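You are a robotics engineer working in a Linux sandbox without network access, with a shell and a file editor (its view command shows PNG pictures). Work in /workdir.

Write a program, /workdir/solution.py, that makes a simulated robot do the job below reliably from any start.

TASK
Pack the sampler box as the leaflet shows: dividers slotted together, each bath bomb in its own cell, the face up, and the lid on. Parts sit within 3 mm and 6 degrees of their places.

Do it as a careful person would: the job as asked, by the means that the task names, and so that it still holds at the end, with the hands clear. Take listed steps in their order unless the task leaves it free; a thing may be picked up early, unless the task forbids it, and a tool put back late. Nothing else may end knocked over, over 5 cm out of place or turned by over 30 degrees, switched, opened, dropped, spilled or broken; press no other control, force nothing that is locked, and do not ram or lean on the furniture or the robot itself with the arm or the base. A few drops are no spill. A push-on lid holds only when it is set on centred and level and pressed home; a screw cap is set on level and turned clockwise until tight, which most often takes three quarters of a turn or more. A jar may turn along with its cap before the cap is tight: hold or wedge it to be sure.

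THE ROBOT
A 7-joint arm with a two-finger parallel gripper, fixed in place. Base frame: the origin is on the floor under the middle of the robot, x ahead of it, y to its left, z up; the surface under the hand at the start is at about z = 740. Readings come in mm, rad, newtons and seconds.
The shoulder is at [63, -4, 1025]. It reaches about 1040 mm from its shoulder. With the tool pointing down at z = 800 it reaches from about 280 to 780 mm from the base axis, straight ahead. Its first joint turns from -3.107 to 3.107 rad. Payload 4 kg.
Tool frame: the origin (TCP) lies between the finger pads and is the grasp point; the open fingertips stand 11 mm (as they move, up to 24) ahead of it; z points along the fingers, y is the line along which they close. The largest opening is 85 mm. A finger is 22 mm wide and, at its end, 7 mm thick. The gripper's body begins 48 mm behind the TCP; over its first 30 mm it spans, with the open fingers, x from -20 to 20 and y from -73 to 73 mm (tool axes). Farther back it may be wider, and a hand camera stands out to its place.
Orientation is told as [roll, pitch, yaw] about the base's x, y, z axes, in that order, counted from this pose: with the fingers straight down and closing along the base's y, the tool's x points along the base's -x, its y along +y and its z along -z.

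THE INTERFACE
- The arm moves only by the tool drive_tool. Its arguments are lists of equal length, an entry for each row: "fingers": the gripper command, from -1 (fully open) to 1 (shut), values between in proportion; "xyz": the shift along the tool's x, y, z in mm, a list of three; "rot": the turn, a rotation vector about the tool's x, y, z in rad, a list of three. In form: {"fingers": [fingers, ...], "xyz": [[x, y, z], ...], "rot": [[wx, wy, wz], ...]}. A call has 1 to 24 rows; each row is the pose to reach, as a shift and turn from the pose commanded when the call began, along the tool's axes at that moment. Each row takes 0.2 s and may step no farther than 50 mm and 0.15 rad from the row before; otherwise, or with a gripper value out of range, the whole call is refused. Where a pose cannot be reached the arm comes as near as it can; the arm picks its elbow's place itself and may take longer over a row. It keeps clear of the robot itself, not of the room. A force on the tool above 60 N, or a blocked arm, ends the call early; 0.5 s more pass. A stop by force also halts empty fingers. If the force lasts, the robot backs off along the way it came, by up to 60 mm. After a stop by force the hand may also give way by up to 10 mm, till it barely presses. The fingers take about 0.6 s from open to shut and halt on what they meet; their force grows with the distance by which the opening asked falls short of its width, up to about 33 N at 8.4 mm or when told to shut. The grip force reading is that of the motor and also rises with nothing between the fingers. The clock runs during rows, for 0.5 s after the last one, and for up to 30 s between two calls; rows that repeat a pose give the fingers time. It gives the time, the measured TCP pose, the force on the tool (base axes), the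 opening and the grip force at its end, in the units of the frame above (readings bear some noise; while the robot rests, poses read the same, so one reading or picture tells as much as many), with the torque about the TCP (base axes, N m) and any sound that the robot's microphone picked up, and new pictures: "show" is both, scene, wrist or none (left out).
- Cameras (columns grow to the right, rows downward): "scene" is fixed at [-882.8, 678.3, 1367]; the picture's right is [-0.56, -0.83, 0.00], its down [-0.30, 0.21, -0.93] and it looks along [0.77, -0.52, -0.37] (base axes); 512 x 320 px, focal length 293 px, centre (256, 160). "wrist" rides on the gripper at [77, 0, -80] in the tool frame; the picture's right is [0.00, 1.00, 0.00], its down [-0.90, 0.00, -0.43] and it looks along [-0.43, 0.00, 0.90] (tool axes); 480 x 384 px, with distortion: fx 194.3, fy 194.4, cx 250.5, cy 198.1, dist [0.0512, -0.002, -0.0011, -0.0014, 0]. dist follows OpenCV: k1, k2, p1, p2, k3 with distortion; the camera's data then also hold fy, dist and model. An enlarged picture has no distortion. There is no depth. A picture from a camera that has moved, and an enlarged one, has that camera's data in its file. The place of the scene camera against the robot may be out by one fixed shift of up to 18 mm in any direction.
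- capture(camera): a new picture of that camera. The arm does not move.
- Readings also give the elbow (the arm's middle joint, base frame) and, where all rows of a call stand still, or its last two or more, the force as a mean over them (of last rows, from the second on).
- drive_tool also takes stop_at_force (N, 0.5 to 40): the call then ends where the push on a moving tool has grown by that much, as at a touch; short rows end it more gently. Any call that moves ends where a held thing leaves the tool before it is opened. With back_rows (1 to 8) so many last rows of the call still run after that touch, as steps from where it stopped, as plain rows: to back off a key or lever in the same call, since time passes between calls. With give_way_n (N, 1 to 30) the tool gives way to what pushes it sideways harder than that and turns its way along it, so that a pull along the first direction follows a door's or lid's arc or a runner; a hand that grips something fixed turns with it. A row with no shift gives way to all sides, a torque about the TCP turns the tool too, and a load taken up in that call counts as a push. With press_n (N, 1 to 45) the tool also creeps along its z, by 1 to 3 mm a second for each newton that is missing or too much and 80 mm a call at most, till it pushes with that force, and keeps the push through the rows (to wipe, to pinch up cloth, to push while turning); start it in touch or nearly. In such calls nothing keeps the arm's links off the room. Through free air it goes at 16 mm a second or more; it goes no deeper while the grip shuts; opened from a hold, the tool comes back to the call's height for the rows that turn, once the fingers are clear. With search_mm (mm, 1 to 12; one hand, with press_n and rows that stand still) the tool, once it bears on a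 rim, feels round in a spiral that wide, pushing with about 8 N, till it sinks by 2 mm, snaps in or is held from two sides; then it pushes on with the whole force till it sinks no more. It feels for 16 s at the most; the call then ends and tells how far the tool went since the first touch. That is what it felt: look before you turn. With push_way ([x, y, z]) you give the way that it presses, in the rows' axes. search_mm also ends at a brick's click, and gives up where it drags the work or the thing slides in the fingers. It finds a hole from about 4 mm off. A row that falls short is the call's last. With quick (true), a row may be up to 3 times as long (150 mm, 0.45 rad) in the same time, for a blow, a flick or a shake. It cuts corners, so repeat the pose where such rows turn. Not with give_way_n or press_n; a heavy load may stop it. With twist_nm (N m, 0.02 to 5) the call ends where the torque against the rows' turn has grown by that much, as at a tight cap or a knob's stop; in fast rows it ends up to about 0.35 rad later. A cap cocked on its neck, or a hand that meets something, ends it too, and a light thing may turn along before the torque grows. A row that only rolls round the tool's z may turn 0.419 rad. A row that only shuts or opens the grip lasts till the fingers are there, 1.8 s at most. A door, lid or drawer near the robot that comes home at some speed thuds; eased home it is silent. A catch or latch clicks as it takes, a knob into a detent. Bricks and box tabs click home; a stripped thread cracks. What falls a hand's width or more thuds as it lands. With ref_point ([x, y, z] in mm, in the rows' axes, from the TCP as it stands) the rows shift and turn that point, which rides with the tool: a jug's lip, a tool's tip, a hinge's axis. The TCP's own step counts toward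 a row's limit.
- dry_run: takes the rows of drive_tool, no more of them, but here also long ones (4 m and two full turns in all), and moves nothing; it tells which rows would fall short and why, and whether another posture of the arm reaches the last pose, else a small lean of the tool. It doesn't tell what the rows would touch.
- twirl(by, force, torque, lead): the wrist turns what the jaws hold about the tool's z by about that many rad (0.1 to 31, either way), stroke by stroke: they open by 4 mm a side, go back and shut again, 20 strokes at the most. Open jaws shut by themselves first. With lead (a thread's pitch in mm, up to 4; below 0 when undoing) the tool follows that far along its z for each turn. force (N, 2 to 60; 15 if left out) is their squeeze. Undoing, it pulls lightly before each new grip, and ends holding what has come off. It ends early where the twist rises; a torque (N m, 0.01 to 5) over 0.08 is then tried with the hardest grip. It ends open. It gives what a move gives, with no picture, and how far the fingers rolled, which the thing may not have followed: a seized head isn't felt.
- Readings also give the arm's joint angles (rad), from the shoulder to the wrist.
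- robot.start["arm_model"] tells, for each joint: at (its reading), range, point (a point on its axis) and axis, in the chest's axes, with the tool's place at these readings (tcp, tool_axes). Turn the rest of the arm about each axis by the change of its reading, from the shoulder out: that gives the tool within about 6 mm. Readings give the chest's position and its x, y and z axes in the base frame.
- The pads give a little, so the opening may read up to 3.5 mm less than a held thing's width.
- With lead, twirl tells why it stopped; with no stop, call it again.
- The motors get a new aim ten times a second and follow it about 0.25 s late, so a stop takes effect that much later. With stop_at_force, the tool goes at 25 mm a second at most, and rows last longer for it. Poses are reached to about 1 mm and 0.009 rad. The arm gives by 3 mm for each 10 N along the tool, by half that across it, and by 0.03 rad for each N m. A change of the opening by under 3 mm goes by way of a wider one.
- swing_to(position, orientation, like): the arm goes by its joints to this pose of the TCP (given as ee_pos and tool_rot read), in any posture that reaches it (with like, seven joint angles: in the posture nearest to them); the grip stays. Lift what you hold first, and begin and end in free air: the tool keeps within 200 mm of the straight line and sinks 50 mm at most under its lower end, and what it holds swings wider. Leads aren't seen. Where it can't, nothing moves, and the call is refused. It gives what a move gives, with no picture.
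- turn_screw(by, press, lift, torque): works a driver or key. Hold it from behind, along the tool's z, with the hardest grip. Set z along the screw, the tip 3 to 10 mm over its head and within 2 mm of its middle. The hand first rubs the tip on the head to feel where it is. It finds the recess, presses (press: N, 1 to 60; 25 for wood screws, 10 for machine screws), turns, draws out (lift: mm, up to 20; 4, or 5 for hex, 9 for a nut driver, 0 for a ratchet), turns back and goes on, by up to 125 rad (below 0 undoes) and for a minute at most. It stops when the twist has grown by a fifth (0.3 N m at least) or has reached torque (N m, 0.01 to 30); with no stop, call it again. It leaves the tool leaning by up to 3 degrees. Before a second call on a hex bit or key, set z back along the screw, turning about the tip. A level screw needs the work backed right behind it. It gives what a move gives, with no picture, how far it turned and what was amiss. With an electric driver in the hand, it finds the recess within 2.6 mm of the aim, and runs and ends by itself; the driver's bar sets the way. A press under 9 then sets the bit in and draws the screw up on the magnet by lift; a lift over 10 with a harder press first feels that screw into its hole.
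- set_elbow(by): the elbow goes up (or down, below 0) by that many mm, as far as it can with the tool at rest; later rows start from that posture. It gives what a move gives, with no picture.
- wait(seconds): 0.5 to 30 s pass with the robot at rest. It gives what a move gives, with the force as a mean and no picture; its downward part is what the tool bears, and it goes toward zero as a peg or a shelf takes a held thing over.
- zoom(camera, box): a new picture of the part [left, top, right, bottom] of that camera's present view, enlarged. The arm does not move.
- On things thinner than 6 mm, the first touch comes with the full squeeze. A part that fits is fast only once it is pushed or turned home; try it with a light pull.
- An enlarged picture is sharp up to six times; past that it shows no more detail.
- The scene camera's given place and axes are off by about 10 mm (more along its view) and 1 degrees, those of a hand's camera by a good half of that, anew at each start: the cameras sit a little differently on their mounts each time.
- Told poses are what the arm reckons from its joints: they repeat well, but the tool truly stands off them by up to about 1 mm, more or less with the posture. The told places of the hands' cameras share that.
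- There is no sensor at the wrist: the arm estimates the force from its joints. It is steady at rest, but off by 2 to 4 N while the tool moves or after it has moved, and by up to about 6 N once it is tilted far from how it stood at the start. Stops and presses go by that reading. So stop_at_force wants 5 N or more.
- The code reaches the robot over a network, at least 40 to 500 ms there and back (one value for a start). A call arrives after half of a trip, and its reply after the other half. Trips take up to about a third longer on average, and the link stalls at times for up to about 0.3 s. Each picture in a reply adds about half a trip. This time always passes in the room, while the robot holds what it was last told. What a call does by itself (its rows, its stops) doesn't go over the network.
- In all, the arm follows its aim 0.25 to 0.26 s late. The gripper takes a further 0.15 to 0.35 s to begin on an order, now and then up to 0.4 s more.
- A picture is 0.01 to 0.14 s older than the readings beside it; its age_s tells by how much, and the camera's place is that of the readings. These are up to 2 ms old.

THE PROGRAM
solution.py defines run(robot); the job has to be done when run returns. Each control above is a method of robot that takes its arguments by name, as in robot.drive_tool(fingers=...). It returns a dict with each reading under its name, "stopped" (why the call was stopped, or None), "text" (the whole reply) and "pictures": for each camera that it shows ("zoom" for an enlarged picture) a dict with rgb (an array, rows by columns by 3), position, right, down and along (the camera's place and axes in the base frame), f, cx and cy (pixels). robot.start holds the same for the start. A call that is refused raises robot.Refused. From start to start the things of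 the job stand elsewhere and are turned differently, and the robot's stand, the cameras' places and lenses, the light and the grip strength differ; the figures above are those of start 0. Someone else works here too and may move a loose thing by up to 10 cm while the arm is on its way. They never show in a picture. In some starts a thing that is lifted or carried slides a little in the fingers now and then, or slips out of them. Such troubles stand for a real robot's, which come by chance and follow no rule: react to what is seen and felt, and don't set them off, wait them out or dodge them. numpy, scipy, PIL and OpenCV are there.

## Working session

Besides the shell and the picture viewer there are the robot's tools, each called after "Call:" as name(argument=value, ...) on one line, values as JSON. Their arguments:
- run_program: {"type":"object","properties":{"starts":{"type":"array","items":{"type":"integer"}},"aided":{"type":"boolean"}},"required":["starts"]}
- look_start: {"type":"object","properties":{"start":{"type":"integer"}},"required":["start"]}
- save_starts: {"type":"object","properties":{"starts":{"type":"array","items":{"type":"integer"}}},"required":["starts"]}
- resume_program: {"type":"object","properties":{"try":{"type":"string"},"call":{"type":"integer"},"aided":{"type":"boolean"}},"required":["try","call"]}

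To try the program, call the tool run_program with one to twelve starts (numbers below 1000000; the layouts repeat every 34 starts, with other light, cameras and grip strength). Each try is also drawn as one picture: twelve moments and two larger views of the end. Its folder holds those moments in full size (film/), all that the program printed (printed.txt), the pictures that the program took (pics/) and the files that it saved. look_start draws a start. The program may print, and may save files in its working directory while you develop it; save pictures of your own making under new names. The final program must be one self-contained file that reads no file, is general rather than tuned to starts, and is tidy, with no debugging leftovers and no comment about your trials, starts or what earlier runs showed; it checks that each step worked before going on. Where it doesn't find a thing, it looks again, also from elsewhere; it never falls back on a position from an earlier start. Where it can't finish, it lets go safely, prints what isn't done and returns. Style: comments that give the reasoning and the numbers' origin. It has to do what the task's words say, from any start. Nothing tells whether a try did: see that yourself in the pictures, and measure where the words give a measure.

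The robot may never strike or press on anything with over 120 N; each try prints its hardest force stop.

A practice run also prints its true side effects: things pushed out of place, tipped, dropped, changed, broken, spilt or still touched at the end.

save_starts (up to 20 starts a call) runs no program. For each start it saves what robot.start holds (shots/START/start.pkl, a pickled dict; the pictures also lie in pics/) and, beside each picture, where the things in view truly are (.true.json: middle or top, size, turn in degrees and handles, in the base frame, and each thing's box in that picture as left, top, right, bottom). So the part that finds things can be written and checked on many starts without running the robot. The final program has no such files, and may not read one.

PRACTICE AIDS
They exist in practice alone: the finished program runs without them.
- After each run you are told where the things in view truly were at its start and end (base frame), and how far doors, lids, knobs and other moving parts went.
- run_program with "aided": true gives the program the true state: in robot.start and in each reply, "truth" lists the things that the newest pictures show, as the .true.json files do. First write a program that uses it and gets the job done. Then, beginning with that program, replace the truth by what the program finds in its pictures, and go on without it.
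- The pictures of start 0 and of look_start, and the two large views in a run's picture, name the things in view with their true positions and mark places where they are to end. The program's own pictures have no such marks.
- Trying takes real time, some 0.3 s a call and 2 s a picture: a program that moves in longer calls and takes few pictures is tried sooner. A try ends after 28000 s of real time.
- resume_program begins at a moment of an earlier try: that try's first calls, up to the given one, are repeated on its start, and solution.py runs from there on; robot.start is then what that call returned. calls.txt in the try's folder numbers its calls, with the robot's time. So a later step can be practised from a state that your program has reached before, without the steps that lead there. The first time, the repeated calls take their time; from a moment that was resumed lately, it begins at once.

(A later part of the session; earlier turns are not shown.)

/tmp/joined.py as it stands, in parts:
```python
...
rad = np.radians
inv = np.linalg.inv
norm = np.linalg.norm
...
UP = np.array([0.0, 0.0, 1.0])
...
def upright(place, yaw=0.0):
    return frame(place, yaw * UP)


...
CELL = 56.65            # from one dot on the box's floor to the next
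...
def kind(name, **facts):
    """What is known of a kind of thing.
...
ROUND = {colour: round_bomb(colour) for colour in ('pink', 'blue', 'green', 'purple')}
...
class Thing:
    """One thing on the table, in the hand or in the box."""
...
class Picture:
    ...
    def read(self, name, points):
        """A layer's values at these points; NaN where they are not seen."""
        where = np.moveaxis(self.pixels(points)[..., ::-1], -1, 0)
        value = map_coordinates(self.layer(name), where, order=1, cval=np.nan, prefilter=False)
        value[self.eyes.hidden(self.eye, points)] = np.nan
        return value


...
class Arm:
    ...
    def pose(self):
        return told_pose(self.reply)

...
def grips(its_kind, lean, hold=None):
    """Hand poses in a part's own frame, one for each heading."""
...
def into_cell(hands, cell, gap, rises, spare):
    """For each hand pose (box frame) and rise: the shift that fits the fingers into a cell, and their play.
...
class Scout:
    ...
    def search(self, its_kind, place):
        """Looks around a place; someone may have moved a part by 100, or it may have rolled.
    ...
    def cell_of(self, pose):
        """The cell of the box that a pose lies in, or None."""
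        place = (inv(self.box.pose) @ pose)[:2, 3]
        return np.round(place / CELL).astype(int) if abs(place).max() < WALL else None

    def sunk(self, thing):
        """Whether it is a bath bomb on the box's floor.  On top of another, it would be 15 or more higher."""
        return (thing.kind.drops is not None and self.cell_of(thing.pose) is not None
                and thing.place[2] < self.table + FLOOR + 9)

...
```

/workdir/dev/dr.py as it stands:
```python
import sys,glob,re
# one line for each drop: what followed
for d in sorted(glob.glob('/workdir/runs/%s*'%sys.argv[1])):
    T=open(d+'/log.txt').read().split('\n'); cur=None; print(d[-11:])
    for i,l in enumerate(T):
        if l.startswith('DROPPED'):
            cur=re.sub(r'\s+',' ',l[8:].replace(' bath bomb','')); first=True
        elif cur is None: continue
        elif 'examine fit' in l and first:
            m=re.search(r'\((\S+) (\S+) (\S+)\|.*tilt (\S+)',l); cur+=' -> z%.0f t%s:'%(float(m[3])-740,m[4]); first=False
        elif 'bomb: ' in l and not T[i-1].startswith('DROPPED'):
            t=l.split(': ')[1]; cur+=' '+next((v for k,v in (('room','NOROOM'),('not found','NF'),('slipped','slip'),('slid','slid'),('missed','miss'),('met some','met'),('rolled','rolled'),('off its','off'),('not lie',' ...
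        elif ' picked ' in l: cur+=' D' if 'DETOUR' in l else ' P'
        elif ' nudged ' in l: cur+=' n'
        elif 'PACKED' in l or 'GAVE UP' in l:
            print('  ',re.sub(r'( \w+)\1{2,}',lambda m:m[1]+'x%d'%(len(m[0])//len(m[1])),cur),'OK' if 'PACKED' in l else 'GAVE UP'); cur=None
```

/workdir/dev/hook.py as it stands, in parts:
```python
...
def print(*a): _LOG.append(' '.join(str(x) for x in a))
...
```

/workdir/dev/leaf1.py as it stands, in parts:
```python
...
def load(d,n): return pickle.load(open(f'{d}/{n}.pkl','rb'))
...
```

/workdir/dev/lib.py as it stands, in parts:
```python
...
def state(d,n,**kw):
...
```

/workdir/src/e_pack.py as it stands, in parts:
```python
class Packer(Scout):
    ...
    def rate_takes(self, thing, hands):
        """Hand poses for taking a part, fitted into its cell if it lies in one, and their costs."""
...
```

Call:
run_program(starts=[38,45,52,43,47,50], aided=true)

```text
start 38: the program ran to its end; ended at 1821 s after 861 calls; force stops 0; side effects: none; picture: runs/046_start38/film.png
truly, at the start (base frame, mm): sampler box middle [665.0, 374.0, 763.0], turned -121.0 degrees; card divider middle [698.0, 29.0, 758.0], turned -42.0 degrees; card divider middle [720.0, 53.0, 758.0], turned -42.0 degrees; card divider middle [742.0, 78.0, 758.0], turned -42.0 degrees; card divider middle [764.0, 102.0, 758.0], turned -42.0 degrees; mini bath bomb middle [578.0, 163.0, 758.0], turned 129.0 degrees; mini bath bomb middle [376.0, 310.0, 758.0], turned -86.0 degrees; mini bath bomb middle [518.0, 724.0, 758.0], turned -154.0 degrees; mini bath bomb middle [184.0, 548.0, 758.0], turned 26.0 degrees; mini face bath bomb middle [487.0, 571.0, 755.0], turned -161.0 degrees; mini bath bomb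 middle [431.0, 531.0, 762.0], turned 120.0 degrees; mini bath bomb middle [411.0, 405.0, 762.0], turned 107.0 degrees; mini bath bomb middle [460.0, 324.0, 758.0], turned -141.0 degrees; mini bath bomb middle [500.0, 256.0, 758.0], turned -44.0 degrees; sampler lid middle [847.0, 194.0, 765.0], turned -42.0 degrees
truly, at the end (base frame, mm): sampler box middle [646.0, 365.0, 763.0], turned -120.0 degrees; card divider middle [621.0, 379.0, 758.0], turned 60.0 degrees; card divider middle [670.0, 350.0, 758.0], turned 60.0 degrees; card divider middle [660.0, 389.0, 758.0], turned -30.0 degrees; card divider middle [631.0, 340.0, 758.0], turned -30.0 degrees; mini bath bomb middle [723.0, 385.0, 762.0], turned 171.0 degrees; mini bath bomb middle [694.0, 335.0, 762.0], turned 168.0 degrees; mini bath bomb middle [666.0, 287.0, 762.0], turned 70.0 degrees; mini bath bomb middle [617.0, 316.0, 762.0], turned -141.0 degrees; mini face bath bomb middle [645.0, 366.0, 755.0], turned 1.0 degrees; mini bath bomb middle [673.0, 414.0, 762.0], turned -41.0 degrees; mini bath bomb middle [627.0, 441.0, 762.0], turned -125.0 degrees; mini bath bomb middle [598.0, 392.0, 762.0], turned 118.0 degrees; mini bath bomb middle [569.0, 344.0, 762.0], turned 20.0 degrees; sampler lid middle [847.0, 194.0, 765.0], turned -42.0 degrees; bath bomb pan middle [402.0, 523.0, 745.0], turned -45.0 degrees
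packed 13 gave up 0 troubles {'it slipped out of the ': 15, 'the hand finds no room': 1, 'the arm fell short of ': 1}
nudges 6 detours 18 rolls 31 final 0.20 0.39 0.62 0.57 0.17 0.57 0.54 0.14 0.55 0.22
DROPPED pink bath bomb [ 1. -1.] at [-62. -22.] [699]
pink bath bomb: it slipped out of the fingers
DROPPED blue bath bomb [ 0. -1.] at [-15. -37.] [798]
blue bath bomb: it slipped out of the fingers
green bath bomb: the arm fell short of a pose
calls 861 pictures 257 clock 1810.0 cpu 262

start 45: the program ran to its end; ended at 1930 s after 963 calls; force stops 0; side effects: mini purple on the floor; picture: runs/046_start45/film.png
truly, at the start (base frame, mm): sampler box middle [575.0, 413.0, 763.0], turned 58.0 degrees; card divider middle [663.0, 76.0, 758.0], turned -45.0 degrees; card divider middle [686.0, 99.0, 758.0], turned -45.0 degrees; card divider middle [709.0, 122.0, 758.0], turned -45.0 degrees; card divider middle [733.0, 146.0, 758.0], turned -45.0 degrees; mini bath bomb middle [398.0, 620.0, 762.0], turned 119.0 degrees; mini bath bomb middle [354.0, 532.0, 762.0], turned -95.0 degrees; mini bath bomb middle [426.0, 347.0, 758.0], turned 7.0 degrees; mini face bath bomb middle [219.0, 678.0, 751.0], turned 63.0 degrees; mini bath bomb middle [500.0, 696.0, 758.0], turned 139.0 degrees; mini bath bomb middle [386.0, 460.0, 762.0], turned 113.0 degrees; sampler lid middle [820.0, 233.0, 765.0], turned -45.0 degrees; bath bomb pan middle [360.0, 554.0, 745.0], turned -46.0 degrees
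truly, at the end (base frame, mm): sampler box middle [573.0, 405.0, 763.0], turned 58.0 degrees; card divider middle [550.0, 421.0, 758.0], turned 58.0 degrees; card divider middle [597.0, 389.0, 758.0], turned 58.0 degrees; card divider middle [589.0, 429.0, 758.0], turned -34.0 degrees; card divider middle [558.0, 380.0, 758.0], turned -34.0 degrees; mini bath bomb middle [495.0, 386.0, 762.0], turned 74.0 degrees; mini bath bomb middle [622.0, 375.0, 762.0], turned 72.0 degrees; mini bath bomb middle [591.0, 326.0, 762.0], turned 46.0 degrees; mini face bath bomb middle [575.0, 406.0, 755.0], turned -1.0 degrees; mini bath bomb middle [543.0, 356.0, 762.0], turned 154.0 degrees; mini bath bomb middle [555.0, 482.0, 762.0], turned 72.0 degrees; mini bath bomb middle [526.0, 435.0, 762.0], turned 101.0 degrees; mini bath bomb middle [651.0, 422.0, 762.0], turned 143.0 degrees; sampler lid middle [819.0, 232.0, 765.0], turned -45.0 degrees; bath bomb pan middle [360.0, 554.0, 745.0], turned -46.0 degrees; sampler leaflet middle [804.0, 559.0, 873.0], turned -41.0 degrees
packed 12 gave up 1 troubles {'it slipped out of the ': 7, 'the arm fell short of ': 1, 'it was not found': 12}
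nudges 10 detours 16 rolls 19 final 0.45 0.41 0.14 0.09 0.24 0.29 0.56 0.05 0.35 0.39
DROPPED pink bath bomb [ 1. -1.] at [ 43. -75.] [740]
pink bath bomb: it slipped out of the fingers
DROPPED green bath bomb [-1. -1.] at [-64. -42.] [779]
green bath bomb: it slipped out of the fingers
green bath bomb: it slipped out of the fingers
calls 963 pictures 321 clock 1920.4 cpu 309

start 52: the program ran to its end; ended at 2173 s after 1035 calls; force stops 0; side effects: none; picture: runs/046_start52/film.png
truly, at the start (base frame, mm): sampler box middle [426.0, 230.0, 763.0], turned -6.0 degrees; card divider middle [543.0, -25.0, 758.0], turned -47.0 degrees; card divider middle [567.0, -3.0, 758.0], turned -47.0 degrees; card divider middle [591.0, 20.0, 758.0], turned -47.0 degrees; card divider middle [615.0, 43.0, 758.0], turned -47.0 degrees; mini bath bomb middle [297.0, 441.0, 762.0], turned 125.0 degrees; mini bath bomb middle [73.0, 562.0, 758.0], turned -57.0 degrees; mini bath bomb middle [151.0, 582.0, 758.0], turned 125.0 degrees; mini bath bomb middle [283.0, 324.0, 762.0], turned 19.0 degrees; mini face bath bomb middle [289.0, 578.0, 755.0], turned 170.0 degrees; mini bath bomb middle [185.0, 359.0, 762.0], turned -56.0 degrees; mini bath bomb middle [141.0, 421.0, 762.0], turned -10.0 degrees; mini bath bomb middle [378.0, 459.0, 762.0], turned -125.0 degrees; mini bath bomb middle [521.0, 399.0, 758.0], turned 43.0 degrees; sampler lid middle [704.0, 127.0, 765.0], turned -47.0 degrees; divider pan middle [650.0, 76.0, 747.0], turned -47.0 degrees
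truly, at the end (base frame, mm): sampler box middle [420.0, 237.0, 763.0], turned -7.0 degrees; card divider middle [416.0, 209.0, 758.0], turned -6.0 degrees; card divider middle [422.0, 265.0, 758.0], turned -7.0 degrees; card divider middle [448.0, 234.0, 758.0], turned 84.0 degrees; card divider middle [391.0, 240.0, 758.0], turned 84.0 degrees; mini bath bomb middle [470.0, 176.0, 762.0], turned 173.0 degrees; mini bath bomb middle [426.0, 293.0, 762.0], turned 76.0 degrees; mini bath bomb middle [357.0, 186.0, 762.0], turned -9.0 degrees; mini bath bomb middle [476.0, 231.0, 762.0], turned -94.0 degrees; mini face bath bomb middle [418.0, 237.0, 755.0], turned 114.0 degrees; mini bath bomb middle [365.0, 243.0, 762.0], turned -79.0 degrees; mini bath bomb middle [485.0, 290.0, 760.0], turned 44.0 degrees; mini bath bomb middle [414.0, 180.0, 762.0], turned -93.0 degrees; mini bath bomb middle [370.0, 300.0, 762.0], turned -64.0 degrees; sampler lid middle [704.0, 127.0, 765.0], turned -47.0 degrees; divider pan middle [649.0, 76.0, 747.0], turned -47.0 degrees
packed 12 gave up 1 troubles {'it slipped out of the ': 12, 'it does not lie as it ': 1, 'the hand finds no room': 10}
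nudges 8 detours 24 rolls 41 final 0.17 0.10 0.42 0.30 0.28 0.20 0.38 0.59 0.13 0.12
green bath bomb: the hand finds no room for it
green bath bomb: the hand finds no room for it
green bath bomb: the hand finds no room for it
green bath bomb: the hand finds no room for it
GAVE UP green bath bomb
calls 1035 pictures 308 clock 2164.4 cpu 345

start 43: the program ran to its end; ended at 1554 s after 764 calls; force stops 0; side effects: none; picture: runs/046_start43/film.png
truly, at the start (base frame, mm): sampler box middle [478.0, 304.0, 763.0], turned 45.0 degrees; card divider middle [700.0, 122.0, 758.0], turned -59.0 degrees; mini bath bomb middle [580.0, 405.0, 761.0], turned -161.0 degrees; mini bath bomb middle [318.0, 387.0, 762.0], turned 96.0 degrees; mini bath bomb middle [243.0, 451.0, 762.0], turned -133.0 degrees; mini face bath bomb middle [420.0, 520.0, 755.0], turned -124.0 degrees; mini bath bomb middle [105.0, 544.0, 758.0], turned 149.0 degrees; mini bath bomb middle [233.0, 359.0, 758.0], turned -137.0 degrees; mini bath bomb middle [301.0, 486.0, 762.0], turned -173.0 degrees; mini bath bomb middle [546.0, 462.0, 761.0], turned -146.0 degrees; sampler lid middle [806.0, 185.0, 765.0], turned -59.0 degrees; bath bomb pan middle [332.0, 523.0, 745.0], turned -45.0 degrees
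truly, at the end (base frame, mm): sampler box middle [479.0, 305.0, 763.0], turned 45.0 degrees; card divider middle [459.0, 325.0, 758.0], turned 45.0 degrees; card divider middle [499.0, 284.0, 758.0], turned 45.0 degrees; card divider middle [500.0, 325.0, 758.0], turned -46.0 degrees; card divider middle [459.0, 285.0, 758.0], turned -44.0 degrees; mini bath bomb middle [439.0, 345.0, 762.0], turned 1.0 degrees; mini bath bomb middle [521.0, 342.0, 762.0], turned -144.0 degrees; mini bath bomb middle [318.0, 387.0, 762.0], turned -58.0 degrees; mini face bath bomb middle [480.0, 304.0, 755.0], turned -13.0 degrees; mini bath bomb middle [438.0, 266.0, 762.0], turned 103.0 degrees; mini bath bomb middle [233.0, 359.0, 758.0], turned -137.0 degrees; mini bath bomb middle [302.0, 486.0, 762.0], turned -173.0 degrees; mini bath bomb middle [400.0, 304.0, 762.0], turned 113.0 degrees; sampler lid middle [805.0, 185.0, 765.0], turned -59.0 degrees; bath bomb pan middle [333.0, 522.0, 745.0], turned -45.0 degrees; divider pan middle [741.0, 146.0, 747.0], turned -59.0 degrees
packed 10 gave up 2 troubles {'it slipped out of the ': 5, 'the hand finds no room': 11, 'something is in the wa': 2, 'it has rolled over': 1, 'the fingers met someth': 3, 'it does not go in': 11}
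nudges 8 detours 7 rolls 24 final 0.16 1.26 0.37 2.68 0.85 0.51 1.10 0.95 0.70 0.31
purple bath bomb: it does not go in
purple bath bomb: it does not go in
purple bath bomb: it does not go in
purple bath bomb: it does not go in
GAVE UP purple bath bomb
calls 764 pictures 239 clock 1553.6 cpu 346

start 47: the program ran to its end; ended at 472 s after 228 calls; force stops 0; side effects: mini blue is still touched; picture: runs/046_start47/film.png
truly, at the start (base frame, mm): sampler box middle [618.0, 279.0, 763.0], turned -45.0 degrees; card divider middle [729.0, -69.0, 758.0], turned -43.0 degrees; card divider middle [752.0, -45.0, 758.0], turned -43.0 degrees; card divider middle [774.0, -20.0, 758.0], turned -43.0 degrees; card divider middle [797.0, 4.0, 758.0], turned -43.0 degrees; mini bath bomb middle [707.0, 371.0, 758.0], turned 113.0 degrees; mini bath bomb middle [457.0, 219.0, 758.0], turned 83.0 degrees; mini bath bomb middle [196.0, 512.0, 758.0], turned -158.0 degrees; mini bath bomb middle [496.0, 521.0, 762.0], turned 125.0 degrees; mini face bath bomb middle [443.0, 402.0, 755.0], turned 140.0 degrees; mini bath bomb middle [249.0, 369.0, 758.0], turned 82.0 degrees; mini bath bomb middle [569.0, 124.0, 758.0], turned 41.0 degrees; mini bath bomb middle [285.0, 453.0, 762.0], turned -128.0 degrees; mini bath bomb middle [415.0, 575.0, 762.0], turned 30.0 degrees; sampler lid middle [881.0, 93.0, 765.0], turned -43.0 degrees; bath bomb pan middle [398.0, 456.0, 745.0], turned -46.0 degrees
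truly, at the end (base frame, mm): sampler box middle [619.0, 279.0, 763.0], turned -46.0 degrees; card divider middle [599.0, 258.0, 758.0], turned -46.0 degrees; card divider middle [639.0, 299.0, 758.0], turned -46.0 degrees; card divider middle [600.0, 299.0, 758.0], turned 44.0 degrees; card divider middle [639.0, 258.0, 758.0], turned 46.0 degrees; mini bath bomb middle [707.0, 371.0, 758.0], turned 113.0 degrees; mini bath bomb middle [457.0, 219.0, 758.0], turned 83.0 degrees; mini bath bomb middle [196.0, 512.0, 758.0], turned -158.0 degrees; mini bath bomb middle [496.0, 521.0, 762.0], turned 125.0 degrees; mini face bath bomb middle [443.0, 402.0, 755.0], turned 140.0 degrees; mini bath bomb middle [249.0, 369.0, 758.0], turned 82.0 degrees; mini bath bomb middle [569.0, 124.0, 758.0], turned 41.0 degrees; mini bath bomb middle [282.0, 430.0, 1108.0], turned -120.0 degrees; mini bath bomb middle [415.0, 575.0, 762.0], turned 30.0 degrees; sampler lid middle [881.0, 93.0, 765.0], turned -43.0 degrees; bath bomb pan middle [398.0, 456.0, 745.0], turned -46.0 degrees
packed 5 gave up 1 troubles {'it slipped out of the ': 1, 'it found no way there;': 17}
nudges 2 detours 4 rolls 6 final 0.09 0.32 0.08 0.15
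blue bath bomb: it found no way there; nothing moved
blue bath bomb: it found no way there; nothing moved
blue bath bomb: it found no way there; nothing moved
blue bath bomb: it found no way there; nothing moved
GAVE UP blue bath bomb
calls 228 pictures 56 clock 472.0 cpu 51

start 50: the program ran to its end; ended at 1962 s after 860 calls; force stops 0; side effects: none; picture: runs/046_start50/film.png
truly, at the start (base frame, mm): sampler box middle [676.0, 311.0, 763.0], turned -40.0 degrees; card divider middle [733.0, 5.0, 758.0], turned -45.0 degrees; card divider middle [757.0, 28.0, 758.0], turned -45.0 degrees; card divider middle [780.0, 52.0, 758.0], turned -45.0 degrees; card divider middle [803.0, 75.0, 758.0], turned -45.0 degrees; mini bath bomb middle [523.0, 197.0, 758.0], turned -99.0 degrees; mini bath bomb middle [320.0, 432.0, 762.0], turned 163.0 degrees; mini bath bomb middle [287.0, 621.0, 758.0], turned -56.0 degrees; mini bath bomb middle [484.0, 532.0, 762.0], turned 53.0 degrees; mini face bath bomb middle [228.0, 510.0, 751.0], turned 148.0 degrees; mini bath bomb middle [535.0, 619.0, 759.0], turned -45.0 degrees; mini bath bomb middle [494.0, 274.0, 758.0], turned 165.0 degrees; mini bath bomb middle [457.0, 403.0, 762.0], turned -73.0 degrees; mini bath bomb middle [407.0, 461.0, 762.0], turned -164.0 degrees; sampler lid middle [890.0, 162.0, 765.0], turned -45.0 degrees; bath bomb pan middle [438.0, 487.0, 745.0], turned -45.0 degrees
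truly, at the end (base frame, mm): sampler box middle [658.0, 311.0, 763.0], turned -42.0 degrees; card divider middle [638.0, 291.0, 758.0], turned -42.0 degrees; card divider middle [677.0, 333.0, 758.0], turned -42.0 degrees; card divider middle [637.0, 330.0, 758.0], turned 47.0 degrees; card divider middle [679.0, 292.0, 758.0], turned 47.0 degrees; mini bath bomb middle [663.0, 232.0, 762.0], turned -112.0 degrees; mini bath bomb middle [620.0, 268.0, 762.0], turned 148.0 degrees; mini bath bomb middle [740.0, 315.0, 762.0], turned -103.0 degrees; mini bath bomb middle [700.0, 272.0, 762.0], turned -92.0 degrees; mini face bath bomb middle [659.0, 310.0, 755.0], turned 80.0 degrees; mini bath bomb middle [616.0, 348.0, 762.0], turned 156.0 degrees; mini bath bomb middle [578.0, 306.0, 762.0], turned 95.0 degrees; mini bath bomb middle [695.0, 352.0, 762.0], turned -148.0 degrees; mini bath bomb middle [655.0, 391.0, 762.0], turned -109.0 degrees; sampler lid middle [890.0, 162.0, 765.0], turned -45.0 degrees; divider pan middle [837.0, 109.0, 747.0], turned -45.0 degrees
packed 12 gave up 1 troubles {'it slipped out of the ': 9, 'it slid in the fingers': 1, 'the hand finds no room': 12, 'the fingers met someth': 1}
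nudges 6 detours 17 rolls 36 final 0.97 0.24 0.35 0.36 0.22 0.58 0.22 0.33 0.47 0.19
green bath bomb: the hand finds no room for it
green bath bomb: the hand finds no room for it
green bath bomb: the hand finds no room for it
green bath bomb: the hand finds no room for it
GAVE UP green bath bomb
calls 860 pictures 280 clock 1945.1 cpu 313
```

```bash
cd /workdir; python3 dev/dr.py 046; python3 dev/cp.py 046; grep -n -B8 -m1 "no way there" runs/046_start47/log.txt | cut -c1-170
```

```text
046_start38
   pink [-1. 1.] at [-47. 57.] [120] -> z-4 t59: D D P OK
   blue [0. 1.] at [-19. 47.] [186] -> z-1 t149: n Dx4 P OK
   green [1. 1.] at [68. 56.] [296] -> z-2 t124: n n NOROOM Dx3 P OK
   purple [1. 0.] at [76. -5.] [505] -> z-3 t120: n n slipx6 D D slip P OK
   pink [ 1. -1.] at [-62. -22.] [699] -> z27 t150: Dx4 P OK
   blue [ 0. -1.] at [-15. -37.] [798] -> z32 t1: P OK
046_start43
   green [1. 1.] at [ 41. -40.] [121] -> z-5 t67: n NOROOMx11 GAVE UP
   blue [0. 1.] at [-11. 63.] [242] -> z-5 t132: D "something is in the way w" "something is in the way w" rolled n metx3 Dx4 P OK
   pink [-1. 1.] at [-80. 62.] [469] -> z5 t0: n OK
   purple [-1. 0.] at [-58. -12.] [503] -> z4 t0: n n OK
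   purple [1. 0.] at [77. -6.] [587] -> z29 t50: D D P "it does not go in" P "it does not go in" "it does not go in" P "it does not go in" "it does not go in" P "it does not go in" "it does not go in" P "it does not go in" "it does not go in" P "it does not go in" "it does not go in" GAVE UP
046_start45
   green [1. 1.] at [34. 55.] [121] -> z5 t11: n n P n OK
   blue [0. 1.] at [14. 72.] [183] -> z-2 t140: n Dx3 P OK
   purple [-1. 0.] at [-72. 2.] [311] -> z0 t0: P n OK
   blue [ 0. -1.] at [ 23. -59.] [607] -> z-1 t138: n n Dx5 P OK
   pink [ 1. -1.] at [ 43. -75.] [740] -> z4 t0: n n OK
   green [-1. -1.] at [-64. -42.] [779] -> z24 t27: Dx6 P slip D D P OK
046_start47
   blue [0. 1.] at [ 5. 80.] [119] -> z-4 t135: n n Dx4 "it found no way there; no" "it found no way there; no" "it found no way there; no" "it found no way there; no" "it found no way there; no" "it found no way there; no" "it found no way there; no" "it found no way there; no" "it found no way there; no" "it found no way there; no" "it found no way there; no" "it found no way there; no" "it found no way there; no" "it found no way there; no" "it found no way there; no" "it found no way there; no" "it found no way there; no" GAVE UP
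046_start50
   pink [-1. 1.] at [-15. 9.] [159] -> z25 t33: D D P OK
   green [1. 1.] at [ 9. 33.] [223] -> z22 t34: D D P OK
   purple [-1. 0.] at [-22. 18.] [311] -> z19 t19: D P OK
   purple [1. 0.] at [ 77. -23.] [358] -> z-5 t122: D D P OK
   blue [ 0. -1.] at [ 20. -63.] [428] -> z-5 t122: n NOROOM D slip n Dx6 P OK
   pink [ 1. -1.] at [ 35. -39.] [608] -> z-4 t124: n met Dx3 P n OK
   green [-1. -1.] at [-51. -51.] [725] -> z-4 t124: n n NOROOMx11 GAVE UP
046_start52
   blue [0. 1.] at [-4. 73.] [200] -> z5 t0: n OK
   green [1. 1.] at [80. 40.] [234] -> z0 t0: P n OK
   purple [-1. 0.] at [-48. -13.] [278] -> z-5 t116: n D slip Dx4 P OK
   purple [1. 0.] at [ 35. -22.] [405] -> z-6 t122: n Dx3 P slip Dx3 P OK
   blue [ 0. -1.] at [ 8. -37.] [589] -> z-5 t59: n D D slip Dx3 P OK
   pink [ 1. -1.] at [ 77. -62.] [721] -> z-6 t122: n n Dx3 P slip D P OK
   green [-1. -1.] at [-55. -35.] [919] -> z-8 t122: NOROOMx10 GAVE UP
38 128 cell [-1  1] off [5. 2.] z22 t59 lean 0 rel [5.4 1.2 3.6] [34.7, 34.7] OK
38 201 cell [0 1] off [ 1. -3.] z20 t122 lean 0 rel [2.3 1.7 5.5] [34.0, 38.3] OK
38 333 cell [1 1] off [-2. -2.] z22 t124 lean 0 rel [0.7 1.9 3.6] [36.0, 36.0] OK
38 530 cell [1 0] off [-5. -3.] z22 t124 lean 5 rel [-1.5  2.8  4.6] [34.0, 38.0] it slipped out of 
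38 544 cell [1 0] off [-4. -0.] z22 t124 lean 5 rel [ 1.3 -0.4  4.5] [34.7, 27.5] it slipped out of 
38 554 cell [1 0] off [-3.  2.] z22 t124 lean 5 rel [ 0.1 -1.6  4.7] [33.7, 38.3] it slipped out of 
38 569 cell [1 0] off [-3. -1.] z22 t124 lean 5 rel [ 1.  -1.3  4.7] [34.0, 38.0] it slipped out of 
38 582 cell [1 0] off [-2. -0.] z22 t124 lean 5 rel [-1.3 -2.1  5.8] [34.4, 27.2] it slipped out of 
38 592 cell [1 0] off [-2. -1.] z22 t124 lean 5 rel [-1.2  0.9  4.7] [33.1, 38.0] it slipped out of 
38 606 cell [1 0] off [0. 0.] z22 t124 lean 5 rel [-0.6  0.4  5.2] [35.6, 35.3] OK
38 708 cell [-1  0] off [ 20. -17.] z47 t150 lean nan rel [ 0.8  0.6 -0. ] [38.0, 38.0] OK
38 805 cell [-1  0] off [ 28. -15.] z50 t1 lean 5 rel [1.3 0.1 2.1] [35.3, 35.3] OK
43 311 cell [0 1] off [-1.  1.] z20 t122 lean 0 rel [-2.8 -1.4 11.5] [38.5, 85.3] the fingers met so
43 331 cell [0 1] off [-1.  1.] z21 t122 lean 0 rel [ 0.4 -3.3 11.7] [37.7, 85.3] the fingers met so
43 351 cell [0 1] off [-1.  1.] z21 t122 lean 1 rel [2.7 0.5 9.6] [38.5, 84.8] the fingers met so
43 374 cell [0 1] off [-1.  1.] z20 t122 lean 0 rel [-0.   1.6  4.5] [35.6, 35.1] OK
43 597 cell [1 0] off [ 9. 20.] z49 t50 lean 7 rel [-0.6 -0.8 -3. ] [36.9, 36.9] OK
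45 147 cell [0 1] off [ 8. -2.] z22 t0 lean 0 rel [ 6.8 -4.   3.3] [36.4, 35.6] OK
45 200 cell [0 1] off [-3. -2.] z21 t116 lean 0 rel [-2.9 -1.3  4.7] [35.2, 35.2] OK
45 631 cell [ 0 -1] off [-3. -3.] z21 t135 lean 0 rel [-4.4  0.7  4.1] [36.0, 36.0] OK
45 791 cell [-1  0] off [ 15. -17.] z48 t27 lean 0 rel [ 0.1 -1.4 -2.7] [35.6, 35.6] OK
45 901 cell [0 1] off [-16. -16.] z48 t83 lean 0 rel [ 0.9 -2.1  0.9] [36.4, 36.4] OK
47 142 cell [0 1] off [-5. -4.] z22 t135 lean 0 rel [5.3 1.7 3.1] [34.8, 34.8] OK
50 168 cell [0 1] off [-20. -16.] z48 t33 lean 0 rel [-0.7  1.2 -2. ] [37.5, 37.5] OK
50 235 cell [0 1] off [ 18. -14.] z49 t34 lean 0 rel [ 0.2  1.7 -2.3] [36.3, 36.3] OK
50 321 cell [0 0] off [ 9. 12.] z42 t19 lean 0 rel [-0.4  2.2 -3.3] [37.5, 37.5] OK
50 463 cell [ 1 -1] off [0. 2.] z21 t122 lean 0 rel [-0.5  0.6  5.8] [34.7, 34.1] OK
50 482 cell [ 1 -1] off [-5.  0.] z23 t59 lean 0 rel [2.4 2.9 3.8] [34.7, 34.7] OK
50 623 cell [ 1 -1] off [-4. -2.] z23 t124 lean 0 rel [ 2.8  0.7 17.5] [37.5, 85.2] the fingers met so
50 643 cell [ 1 -1] off [-3. -2.] z23 t124 lean 0 rel [-3.5  0.9  3.9] [36.0, 36.0] OK
52 294 cell [0 0] off [1. 5.] z22 t116 lean 0 rel [-4.1  3.   4.4] [36.4, 36.4] OK
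52 422 cell [ 1 -1] off [ 1. -2.] z20 t122 lean 0 rel [ 1.  -2.9  5.4] [34.4, 34.4] OK
52 606 cell [ 0 -1] off [2. 2.] z22 t59 lean 0 rel [-1.6 -0.5  2.7] [35.2, 35.2] OK
52 747 cell [ 1 -1] off [2. 3.] z20 t122 lean 0 rel [-3.5  0.   5.5] [34.4, 34.4] OK
114-    [185] examine fit blue bath bomb (284.7 450.8 735.7|-0.0 t0.0) moved [-0.5 -1.8 -5.9] share 1.00 err [-0.3 -0.2 -8.3] yaw -93.0 tilt 107
115-    [186] belt fit 1.09 [-0.89  0.33  0.31] err [-0.3 -0.2 -8.3] yaw -93.0 tilt 107
116-    [186] top fit 0.89 tilt 54
117-    [186] find_roll fit blue bath bomb (284.5 450.5 743.6|134.5 t0.0) moved [-0.   0.3  7.9] share 0.93 err [-0.5 -0.5 -0.4] yaw -93.0 tilt 107
118-    [188] find_roll fit blue bath bomb (284.2 450.5 744.8|134.5 t0.0) moved [0.1 0.2 1.2] share 0.82 err [-0.8 -0.5  0.8] yaw -93.0 tilt 107
119-  [188] ROLL [-42. -34.   0.] err [-0.8 -0.5  0.8] yaw -93.0 tilt 107
120-    [191] pick fit blue bath bomb (284.5 450.5 744.3|134.5 t0.0) moved [-0.2 -0.1 -0.5] share 0.88 err [-0.5 -0.5  0.3] yaw -93.0 tilt 107
121-  [194] picked DETOUR blue bath bomb (285 435 794 h55 p34 r24) gap 36.1 q3 -0.11
122:blue bath bomb: it found no way there; nothing moved/workdir/dev/cp.py:20: RuntimeWarning: invalid value encountered in arccos
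  print(d[-2:],n,'cell',cell.astype(int),'off',off.round(),'z%.0f t%s'%(loc[2],m[8]),'lean %.0f'%np.degrees(np.arccos(-h[2,2])),'rel',rel.round(1),gaps,'OK' if 'picked' in out else out.split(': ')[1][:18])
```

```bash
cd /workdir; cat dev/ls.py; python3 dev/ls.py 046_start47 186 215; python3 - <<'EOF'
import pickle
L=pickle.load(open('/workdir/runs/046_start47/log.pkl','rb'))
for i in range(186,206): print(i,L[i][0],L[i][1] if L[i][0]!='drive_tool' else len(L[i][1]['xyz']),L[i][2].get('joint angles'))
EOF
sed -n 190,200p runs/046_start47/calls.txt | cut -c1-250
```

```text
import sys,pickle,glob,numpy as np
d=sorted(glob.glob(f'/workdir/runs/{sys.argv[1]}*'))[0]; L=pickle.load(open(d+'/log.pkl','rb'))
for n in range(int(sys.argv[2]),min(int(sys.argv[3])+1,len(L))):
    name,kw,r=L[n]
    extra={k:v for k,v in kw.items() if k not in('fingers','xyz','rot')}
    print(n,name,len(kw.get('xyz',[])),'ask %.0f'%((1-kw['fingers'][-1])*42.5) if 'fingers' in kw else '',np.round(kw['xyz'][-1],1).tolist() if 'xyz' in kw else '',extra or '','|',r.get('clock'),r.get('ee_pos'),r.get('tool_rot'),'F',r.get('force'),'T',r.get('torque'),'gap',r.get('finger_gap'),r.get('grip_force'),(r.get('stopped') or '')[:40])
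186 zoom 0   {'camera': 'wrist', 'box': [202, 92, 298, 169]} | None None None F None T None gap None None 
187 drive_tool 11 ask 48 [47.5, -25.3, 49.1]  | 418.8 [256.2, 453.4, 816.4] [0.349, -0.209, -2.355] F [0.0, 1.0, 0.7] T [0.02, 0.05, 0.14] gap 48.0 0.1 
188 zoom 0   {'camera': 'wrist', 'box': [195, 122, 327, 228]} | None None None F None T None gap None None 
189 drive_tool 17 ask 48 [-7.3, 45.2, 27.1]  | 428.6 [286.7, 410.9, 808.7] [-0.42, 0.6, -2.183] F [-1.8, 1.7, 1.3] T [0.03, -0.05, -0.35] gap 48.0 0.1 
190 set_elbow 0   {'by': 200} | 432.1 [286.8, 410.7, 808.1] [-0.417, 0.599, -2.182] F [-1.2, 0.4, 0.2] T [0.05, -0.01, -0.22] gap 48.0 0.0 
191 zoom 0   {'camera': 'wrist', 'box': [173, 148, 319, 266]} | None None None F None T None gap None None 
192 drive_tool 9 ask 48 [-0.6, 0.1, 39.1] {'stop_at_force': 8} | 435.0 [285.4, 435.9, 777.6] [-0.417, 0.599, -2.182] F [-0.4, -0.4, 0.6] T [0.27, 0.01, -0.39] gap 48.0 0.0 
193 drive_tool 4 ask 27 [0.0, 0.0, 0.0]  | 437.4 [285.6, 435.6, 779.0] [-0.419, 0.602, -2.183] F [-0.6, -0.4, 1.9] T [0.41, 0.14, -0.36] gap 36.1 32.6 
194 drive_tool 3 ask 27 [8.5, -5.0, -11.3]  | 438.7 [285.4, 434.9, 793.7] [-0.417, 0.6, -2.184] F [-0.6, -0.2, -1.0] T [0.52, 0.15, -0.37] gap 36.1 32.7 
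195 drive_tool 15 ask 27 [181.8, -113.4, -259.4]  | 443.5 [279.4, 427.0, 1129.9] [0.0, 0.265, -2.044] F [-0.5, 0.3, 0.1] T [0.43, 0.05, -0.13] gap 35.6 32.6 
196 drive_tool 4 ask 27 [-0.1, -0.0, -0.1]  | 445.3 [279.2, 427.2, 1129.5] [-0.002, 0.258, -2.053] F [-1.3, 0.3, 0.2] T [0.3, -0.1, -0.13] gap 35.6 32.6 
197 drive_tool 4 ask 27 [-0.1, 0.0, -0.5]  | 447.1 [279.6, 427.1, 1129.9] [0.002, 0.267, -2.044] F [-2.0, 1.0, -0.8] T [0.14, -0.26, -0.14] gap 35.6 32.4 
198 drive_tool 4 ask 27 [-0.3, -0.0, -0.2]  | 448.9 [279.5, 426.9, 1130.1] [-0.002, 0.258, -2.044] F [-0.9, 1.5, -1.7] T [0.11, -0.07, -0.04] gap 35.6 32.3 
199 drive_tool 4 ask 27 [-0.1, 0.0, 0.1]  | 450.7 [279.4, 427.0, 1130.4] [0.007, 0.256, -2.042] F [-0.7, 1.5, -0.9] T [0.09, -0.08, 0.02] gap 35.6 31.8 
200 drive_tool 4 ask 27 [-0.2, -0.0, 0.4]  | 452.4 [279.4, 426.8, 1130.3] [0.0, 0.269, -2.044] F [-1.2, 2.0, -0.2] T [-0.02, 0.01, 0.02] gap 35.6 32.4 
201 drive_tool 4 ask 27 [-0.0, 0.0, 0.3]  | 454.2 [279.4, 427.0, 1129.3] [-0.002, 0.26, -2.054] F [-1.2, 1.4, -0.2] T [-0.05, -0.04, 0.03] gap 35.6 32.3 
202 drive_tool 4 ask 27 [0.1, -0.0, -0.7]  | 456.0 [279.5, 426.7, 1130.4] [-0.002, 0.26, -2.046] F [-1.4, 1.7, -0.1] T [-0.03, -0.11, 0.01] gap 35.6 32.0 
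203 drive_tool 4 ask 27 [0.0, 0.0, 0.4]  | 457.8 [279.5, 426.7, 1130.3] [-0.002, 0.26, -2.044] F [-1.1, 1.7, -0.3] T [0.0, -0.07, 0.01] gap 35.6 32.7 
204 drive_tool 4 ask 27 [0.0, 0.0, 0.3]  | 459.6 [279.3, 426.7, 1129.2] [0.0, 0.269, -2.044] F [-0.7, 2.1, 0.1] T [0.0, -0.06, -0.04] gap 35.6 32.5 
205 drive_tool 4 ask 27 [0.4, 0.0, -0.7]  | 461.4 [279.4, 427.1, 1130.3] [0.007, 0.259, -2.042] F [-1.4, 1.8, -0.4] T [0.1, -0.12, 0.07] gap 35.6 32.3 
206 drive_tool 4 ask 27 [-0.3, -0.0, 0.2]  | 463.1 [279.5, 427.0, 1130.3] [-0.002, 0.26, -2.045] F [-1.3, 2.1, -0.4] T [0.03, -0.13, 0.03] gap 35.6 32.0 
207 drive_tool 4 ask 27 [-0.2, 0.0, 0.2]  | 464.9 [279.4, 427.0, 1130.3] [-0.002, 0.26, -2.045] F [-1.4, 1.8, -0.5] T [0.05, -0.15, -0.01] gap 35.6 32.2 
208 drive_tool 4 ask 27 [-0.2, 0.0, 0.3]  | 466.7 [279.2, 426.8, 1129.0] [0.0, 0.269, -2.053] F [-0.8, 1.6, -0.4] T [0.01, -0.07, 0.18] gap 35.6 32.0 
209 drive_tool 4 ask 27 [0.4, -0.0, -0.9]  | 468.5 [279.6, 426.9, 1129.8] [-0.002, 0.26, -2.044] F [-1.3, 1.5, -1.0] T [0.17, 0.09, -0.12] gap 35.6 31.9 
210 drive_tool 4 ask 27 [-0.1, -0.0, -0.2]  | 470.2 [279.6, 426.9, 1129.9] [-0.002, 0.26, -2.044] F [-1.2, 1.5, -1.1] T [0.13, 0.15, -0.12] gap 35.6 32.5 
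211 drive_tool 4 ask 27 [-0.1, -0.0, -0.1]  | 472.0 [278.7, 426.2, 1130.9] [0.007, 0.259, -2.042] F [-0.6, 1.7, -1.1] T [0.17, 0.03, -0.13] gap 35.6 32.5 
186 zoom {'camera': 'wrist', 'box': [202, 92, 298, 169]} None
187 drive_tool 11 [1.37, 0.922, 0.162, 1.257, 0.094, 1.311, -0.464]
188 zoom {'camera': 'wrist', 'box': [195, 122, 327, 228]} None
189 drive_tool 17 [0.152, 0.881, -0.805, 2.278, 0.026, -0.26, 0.457]
190 set_elbow {'by': 200} [0.616, 0.688, -0.133, 2.292, 1.037, -0.552, -0.688]
191 zoom {'camera': 'wrist', 'box': [173, 148, 319, 266]} None
192 drive_tool 9 [0.696, 0.787, -0.105, 2.243, 0.915, -0.585, -0.606]
193 drive_tool 4 [0.714, 0.784, -0.079, 2.244, 0.929, -0.604, -0.625]
194 drive_tool 3 [0.693, 0.74, -0.108, 2.244, 0.967, -0.56, -0.672]
195 drive_tool 15 [1.705, 0.237, 0.81, 1.415, 2.92, -1.3, -2.946]
196 drive_tool 4 [1.731, 0.251, 0.855, 1.408, 2.901, -1.314, -2.937]
197 drive_tool 4 [1.768, 0.251, 0.904, 1.417, 2.887, -1.307, -2.915]
198 drive_tool 4 [1.759, 0.258, 0.904, 1.408, 2.88, -1.321, -2.909]
199 drive_tool 4 [1.792, 0.265, 0.944, 1.407, 2.873, -1.325, -2.902]
200 drive_tool 4 [1.834, 0.269, 1.007, 1.421, 2.847, -1.314, -2.88]
201 drive_tool 4 [1.847, 0.284, 1.04, 1.415, 2.827, -1.328, -2.873]
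202 drive_tool 4 [1.843, 0.283, 1.038, 1.412, 2.826, -1.332, -2.862]
203 drive_tool 4 [1.843, 0.283, 1.038, 1.412, 2.826, -1.332, -2.862]
204 drive_tool 4 [1.855, 0.276, 1.04, 1.426, 2.833, -1.314, -2.868]
205 drive_tool 4 [1.848, 0.286, 1.038, 1.408, 2.834, -1.333, -2.868]
190 432.1 s set_elbow
191 432.3 s zoom
192 435.0 s drive_tool
193 437.4 s drive_tool
194 438.7 s drive_tool
195 443.5 s drive_tool
196 445.3 s drive_tool
197 447.1 s drive_tool
198 448.9 s drive_tool
199 450.7 s drive_tool
200 452.4 s drive_tool
```

```bash
cd /workdir; cat > /tmp/t7.py <<'EOF'
exec(open('/workdir/dev/lib.py').read())
import re
for d in ('046_start43','046_start50','046_start52'):
    T=open(f'/workdir/runs/{d}/log.txt').read().split('\n')
    i=[k for k,x in enumerate(T) if x.startswith('GAVE UP')][0]
    l=[x for x in T[:i] if 'examine fit' in x][-1]; m=re.search(r'\[(\d+)\] examine fit (\w+) bath bomb \((\S+) (\S+) (\S+)\|(\S+) ',l)
    p=state(d,int(m[1])); p.held=None
    t=Thing(ROUND[m[2]],upright([float(m[k]) for k in (3,4,5)],rad(float(m[6])))); t.roll=rad(np.array([-115.,-18,0])); p.loose=[t]
    loc=(inv(p.box.pose)@t.pose)[:3,3]; cell=p.cell_of(t.pose)
    print(d,l[-50:],cell,(loc[:2]-cell*CELL).round(1),p.sunk(t),'reach',norm((t.place-p.arm.shoulder)[:2]).round())
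    for lean in sorted(t.kind.leans,key=norm)[:70]:
        hands=grips(t.kind,lean); H=t.pose@hands
        takes,cost=p.rate_takes(t,H)
        shifts, play = into_cell(inv(p.box.pose) @ H, p.cell_of(t.pose), t.kind.width + 2.8, np.arange(0, 2.1, 0.5), 0)
        aside=abs((shifts@p.box.pose[:3,:3].T)@H[:,:3,:3])
        ok=play>-0.3
        if ok.any():
            k=np.argwhere(ok); print(np.degrees(lean).round(),'take',cost.min().round(1),[(int(a*15),b*.5,aside[a,b,:2].round(1).tolist()) for a,b in k.tolist() if b==min(bb for aa,bb in k.tolist() if aa==a)][:5])
EOF
python3 /tmp/t7.py
```

```text
046_start43 share 1.00 err [-0.9 -1.5 -0.3] yaw -148.0 tilt 67 [1 0] [-2.1 -1.5] True reach 572.0
[0. 0.] take inf [(0, 1.5, [0.0, 1.3]), (45, 0.0, [2.0, 0.0]), (135, 0.0, [0.0, 2.0]), (180, 1.5, [0.0, 1.3]), (225, 0.0, [2.0, 0.0])]
[-5.  0.] take inf [(135, 0.0, [0.8, 2.2]), (225, 0.0, [2.9, 0.1])]
[5. 0.] take inf [(45, 0.0, [2.9, 0.1]), (315, 0.0, [0.8, 2.2])]
[-10.   0.] take inf [(135, 1.0, [1.7, 2.4]), (225, 1.0, [3.8, 0.3])]
[10.  0.] take inf [(45, 1.0, [3.8, 0.3]), (315, 1.0, [1.7, 2.4])]
[-15.   0.] take inf [(135, 1.5, [2.8, 2.5]), (225, 1.5, [4.9, 0.4])]
[  0. -15.] take inf [(0, 1.0, [0.0, 8.9]), (15, 1.0, [2.4, 9.0]), (30, 1.0, [3.6, 6.4]), (150, 1.0, [5.1, 9.0]), (165, 1.0, [3.2, 11.8])]
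[ 0. 15.] take inf [(0, 1.0, [0.0, 11.8]), (15, 1.0, [3.2, 11.8]), (30, 1.0, [5.2, 8.9]), (45, 1.0, [1.1, 7.3]), (60, 1.0, [4.7, 8.1])]
[15.  0.] take inf [(45, 1.5, [4.9, 0.4]), (315, 1.5, [2.8, 2.5])]
[ -5. -15.] take inf [(0, 2.0, [0.2, 9.1]), (15, 2.0, [2.6, 9.4]), (30, 1.5, [4.0, 6.8]), (150, 2.0, [3.9, 9.0]), (165, 2.0, [2.8, 11.5])]
[-5. 15.] take inf [(0, 2.0, [0.2, 12.0]), (15, 2.0, [2.8, 11.5]), (30, 2.0, [4.6, 8.6]), (45, 2.0, [0.7, 7.9]), (60, 1.5, [5.1, 8.6])]
[  5. -15.] take inf [(0, 2.0, [0.2, 9.1]), (15, 2.0, [2.1, 8.7]), (30, 2.0, [2.4, 6.4]), (150, 1.5, [5.5, 9.3]), (165, 2.0, [3.4, 12.2])]
[ 5. 15.] take inf [(0, 2.0, [0.2, 12.0]), (15, 2.0, [3.4, 12.2]), (30, 1.5, [5.5, 9.3]), (45, 2.0, [2.8, 6.8]), (60, 2.0, [3.7, 7.6])]
[-10. -15.] take inf [(30, 1.5, [4.4, 7.2]), (210, 1.5, [5.9, 9.6])]
[-10.  15.] take inf [(150, 1.5, [4.4, 7.2]), (330, 1.5, [5.9, 9.6])]
[ 10. -15.] take inf [(150, 1.5, [5.9, 9.6]), (330, 1.5, [4.4, 7.2])]
[10. 15.] take inf [(30, 1.5, [5.9, 9.6]), (210, 1.5, [4.4, 7.2])]
[-15. -15.] take inf [(30, 2.0, [4.7, 7.5]), (210, 2.0, [6.2, 9.9])]
[-15.  15.] take inf [(150, 2.0, [4.7, 7.5]), (330, 2.0, [6.2, 9.9])]
[ 15. -15.] take inf [(150, 2.0, [6.2, 9.9]), (330, 2.0, [4.7, 7.5])]
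[15. 15.] take inf [(30, 2.0, [6.2, 9.9]), (210, 2.0, [4.7, 7.5])]
046_start50 hare 0.93 err [-0.3  2.8 -0.3] yaw -103.0 tilt 107 [-1 -1] [-0.7 -1.6] True reach 750.0
[0. 0.] take inf [(45, 0.0, [2.5, 0.7]), (135, 0.0, [0.7, 2.5]), (225, 0.0, [2.5, 0.7]), (315, 0.0, [0.7, 2.5])]
[-5.  0.] take inf [(45, 0.0, [1.5, 0.7])]
[5. 0.] take inf [(225, 0.0, [1.5, 0.7])]
[-10.   0.] take inf [(45, 1.0, [0.3, 0.7])]
[10.  0.] take inf [(225, 1.0, [0.3, 0.7])]
[-15.   0.] take inf [(45, 1.5, [0.9, 0.7])]
[  0. -15.] take inf [(60, 1.0, [6.1, 10.4]), (75, 1.0, [3.8, 13.8]), (90, 1.0, [0.0, 13.9]), (105, 1.0, [3.8, 13.8]), (120, 1.0, [5.2, 10.9])]
[ 0. 15.] take inf [(0, 1.0, [0.0, 14.8]), (15, 1.0, [4.0, 14.7]), (30, 1.0, [6.5, 11.2]), (240, 1.0, [6.1, 10.4]), (255, 1.0, [3.8, 13.8])]
[15.  0.] take inf [(225, 1.5, [0.9, 0.7])]
[ -5. -15.] take inf [(60, 2.0, [5.3, 9.8]), (75, 2.0, [3.4, 13.4]), (90, 2.0, [0.2, 14.2]), (105, 2.0, [4.0, 14.5]), (120, 1.5, [6.4, 10.8])]
[-5. 15.] take inf [(0, 2.0, [0.2, 15.1]), (15, 2.0, [3.6, 14.3]), (30, 2.0, [5.7, 10.6]), (240, 1.5, [6.4, 10.8]), (255, 2.0, [4.1, 14.5])]
[  5. -15.] take inf [(60, 1.5, [6.4, 10.8]), (75, 2.0, [4.1, 14.5]), (90, 2.0, [0.2, 14.2]), (105, 2.0, [3.4, 13.4]), (120, 2.0, [2.8, 11.1])]
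[ 5. 15.] take inf [(0, 2.0, [0.2, 15.1]), (15, 2.0, [4.3, 15.3]), (30, 1.5, [6.9, 11.6]), (240, 2.0, [5.3, 9.8]), (255, 2.0, [3.4, 13.4])]
046_start52  share 0.97 err [-0.4  0.7  1.6] yaw 44.0 tilt 122 [-1 -1] [-1.4 -3. ] True reach 514.0
[0. 0.] take inf [(45, 0.0, [4.1, 1.1]), (135, 0.0, [1.1, 4.1]), (225, 0.0, [4.1, 1.1]), (315, 0.0, [1.1, 4.1])]
[-5.  0.] take inf [(45, 0.5, [3.0, 1.1])]
[5. 0.] take inf [(225, 0.5, [3.0, 1.1])]
[-10.   0.] take inf [(45, 1.0, [1.8, 1.1])]
[10.  0.] take inf [(225, 1.0, [1.8, 1.1])]
[-15.   0.] take inf [(45, 2.0, [0.5, 1.1])]
[  0. -15.] take inf [(60, 1.0, [6.6, 11.2]), (75, 1.0, [4.0, 14.7]), (90, 1.0, [0.0, 14.9]), (105, 1.0, [4.0, 14.8]), (120, 1.0, [4.4, 12.4])]
[ 0. 15.] take inf [(0, 1.0, [0.0, 16.4]), (15, 1.0, [4.4, 16.2]), (30, 1.0, [7.3, 12.5]), (240, 1.0, [6.6, 11.2]), (255, 1.0, [4.0, 14.7])]
[15.  0.] take inf [(225, 2.0, [0.5, 1.1])]
[ -5. -15.] take inf [(60, 2.0, [5.6, 10.4]), (75, 2.0, [3.6, 14.1]), (90, 2.0, [0.2, 14.9]), (105, 2.0, [4.2, 15.2]), (120, 1.5, [6.4, 11.7])]
[-5. 15.] take inf [(0, 2.0, [0.2, 16.5]), (15, 2.0, [4.0, 15.6]), (30, 2.0, [6.4, 11.8]), (240, 1.5, [6.8, 11.4]), (255, 2.0, [4.3, 15.2])]
[  5. -15.] take inf [(60, 1.5, [6.8, 11.4]), (75, 2.0, [4.3, 15.2]), (90, 2.0, [0.2, 14.9]), (105, 2.0, [3.6, 14.2]), (120, 2.0, [2.0, 12.4])]
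[ 5. 15.] take inf [(0, 2.0, [0.2, 16.4]), (15, 2.0, [4.6, 16.6]), (30, 1.5, [7.6, 12.7]), (240, 2.0, [5.6, 10.4]), (255, 2.0, [3.6, 14.1])]
```

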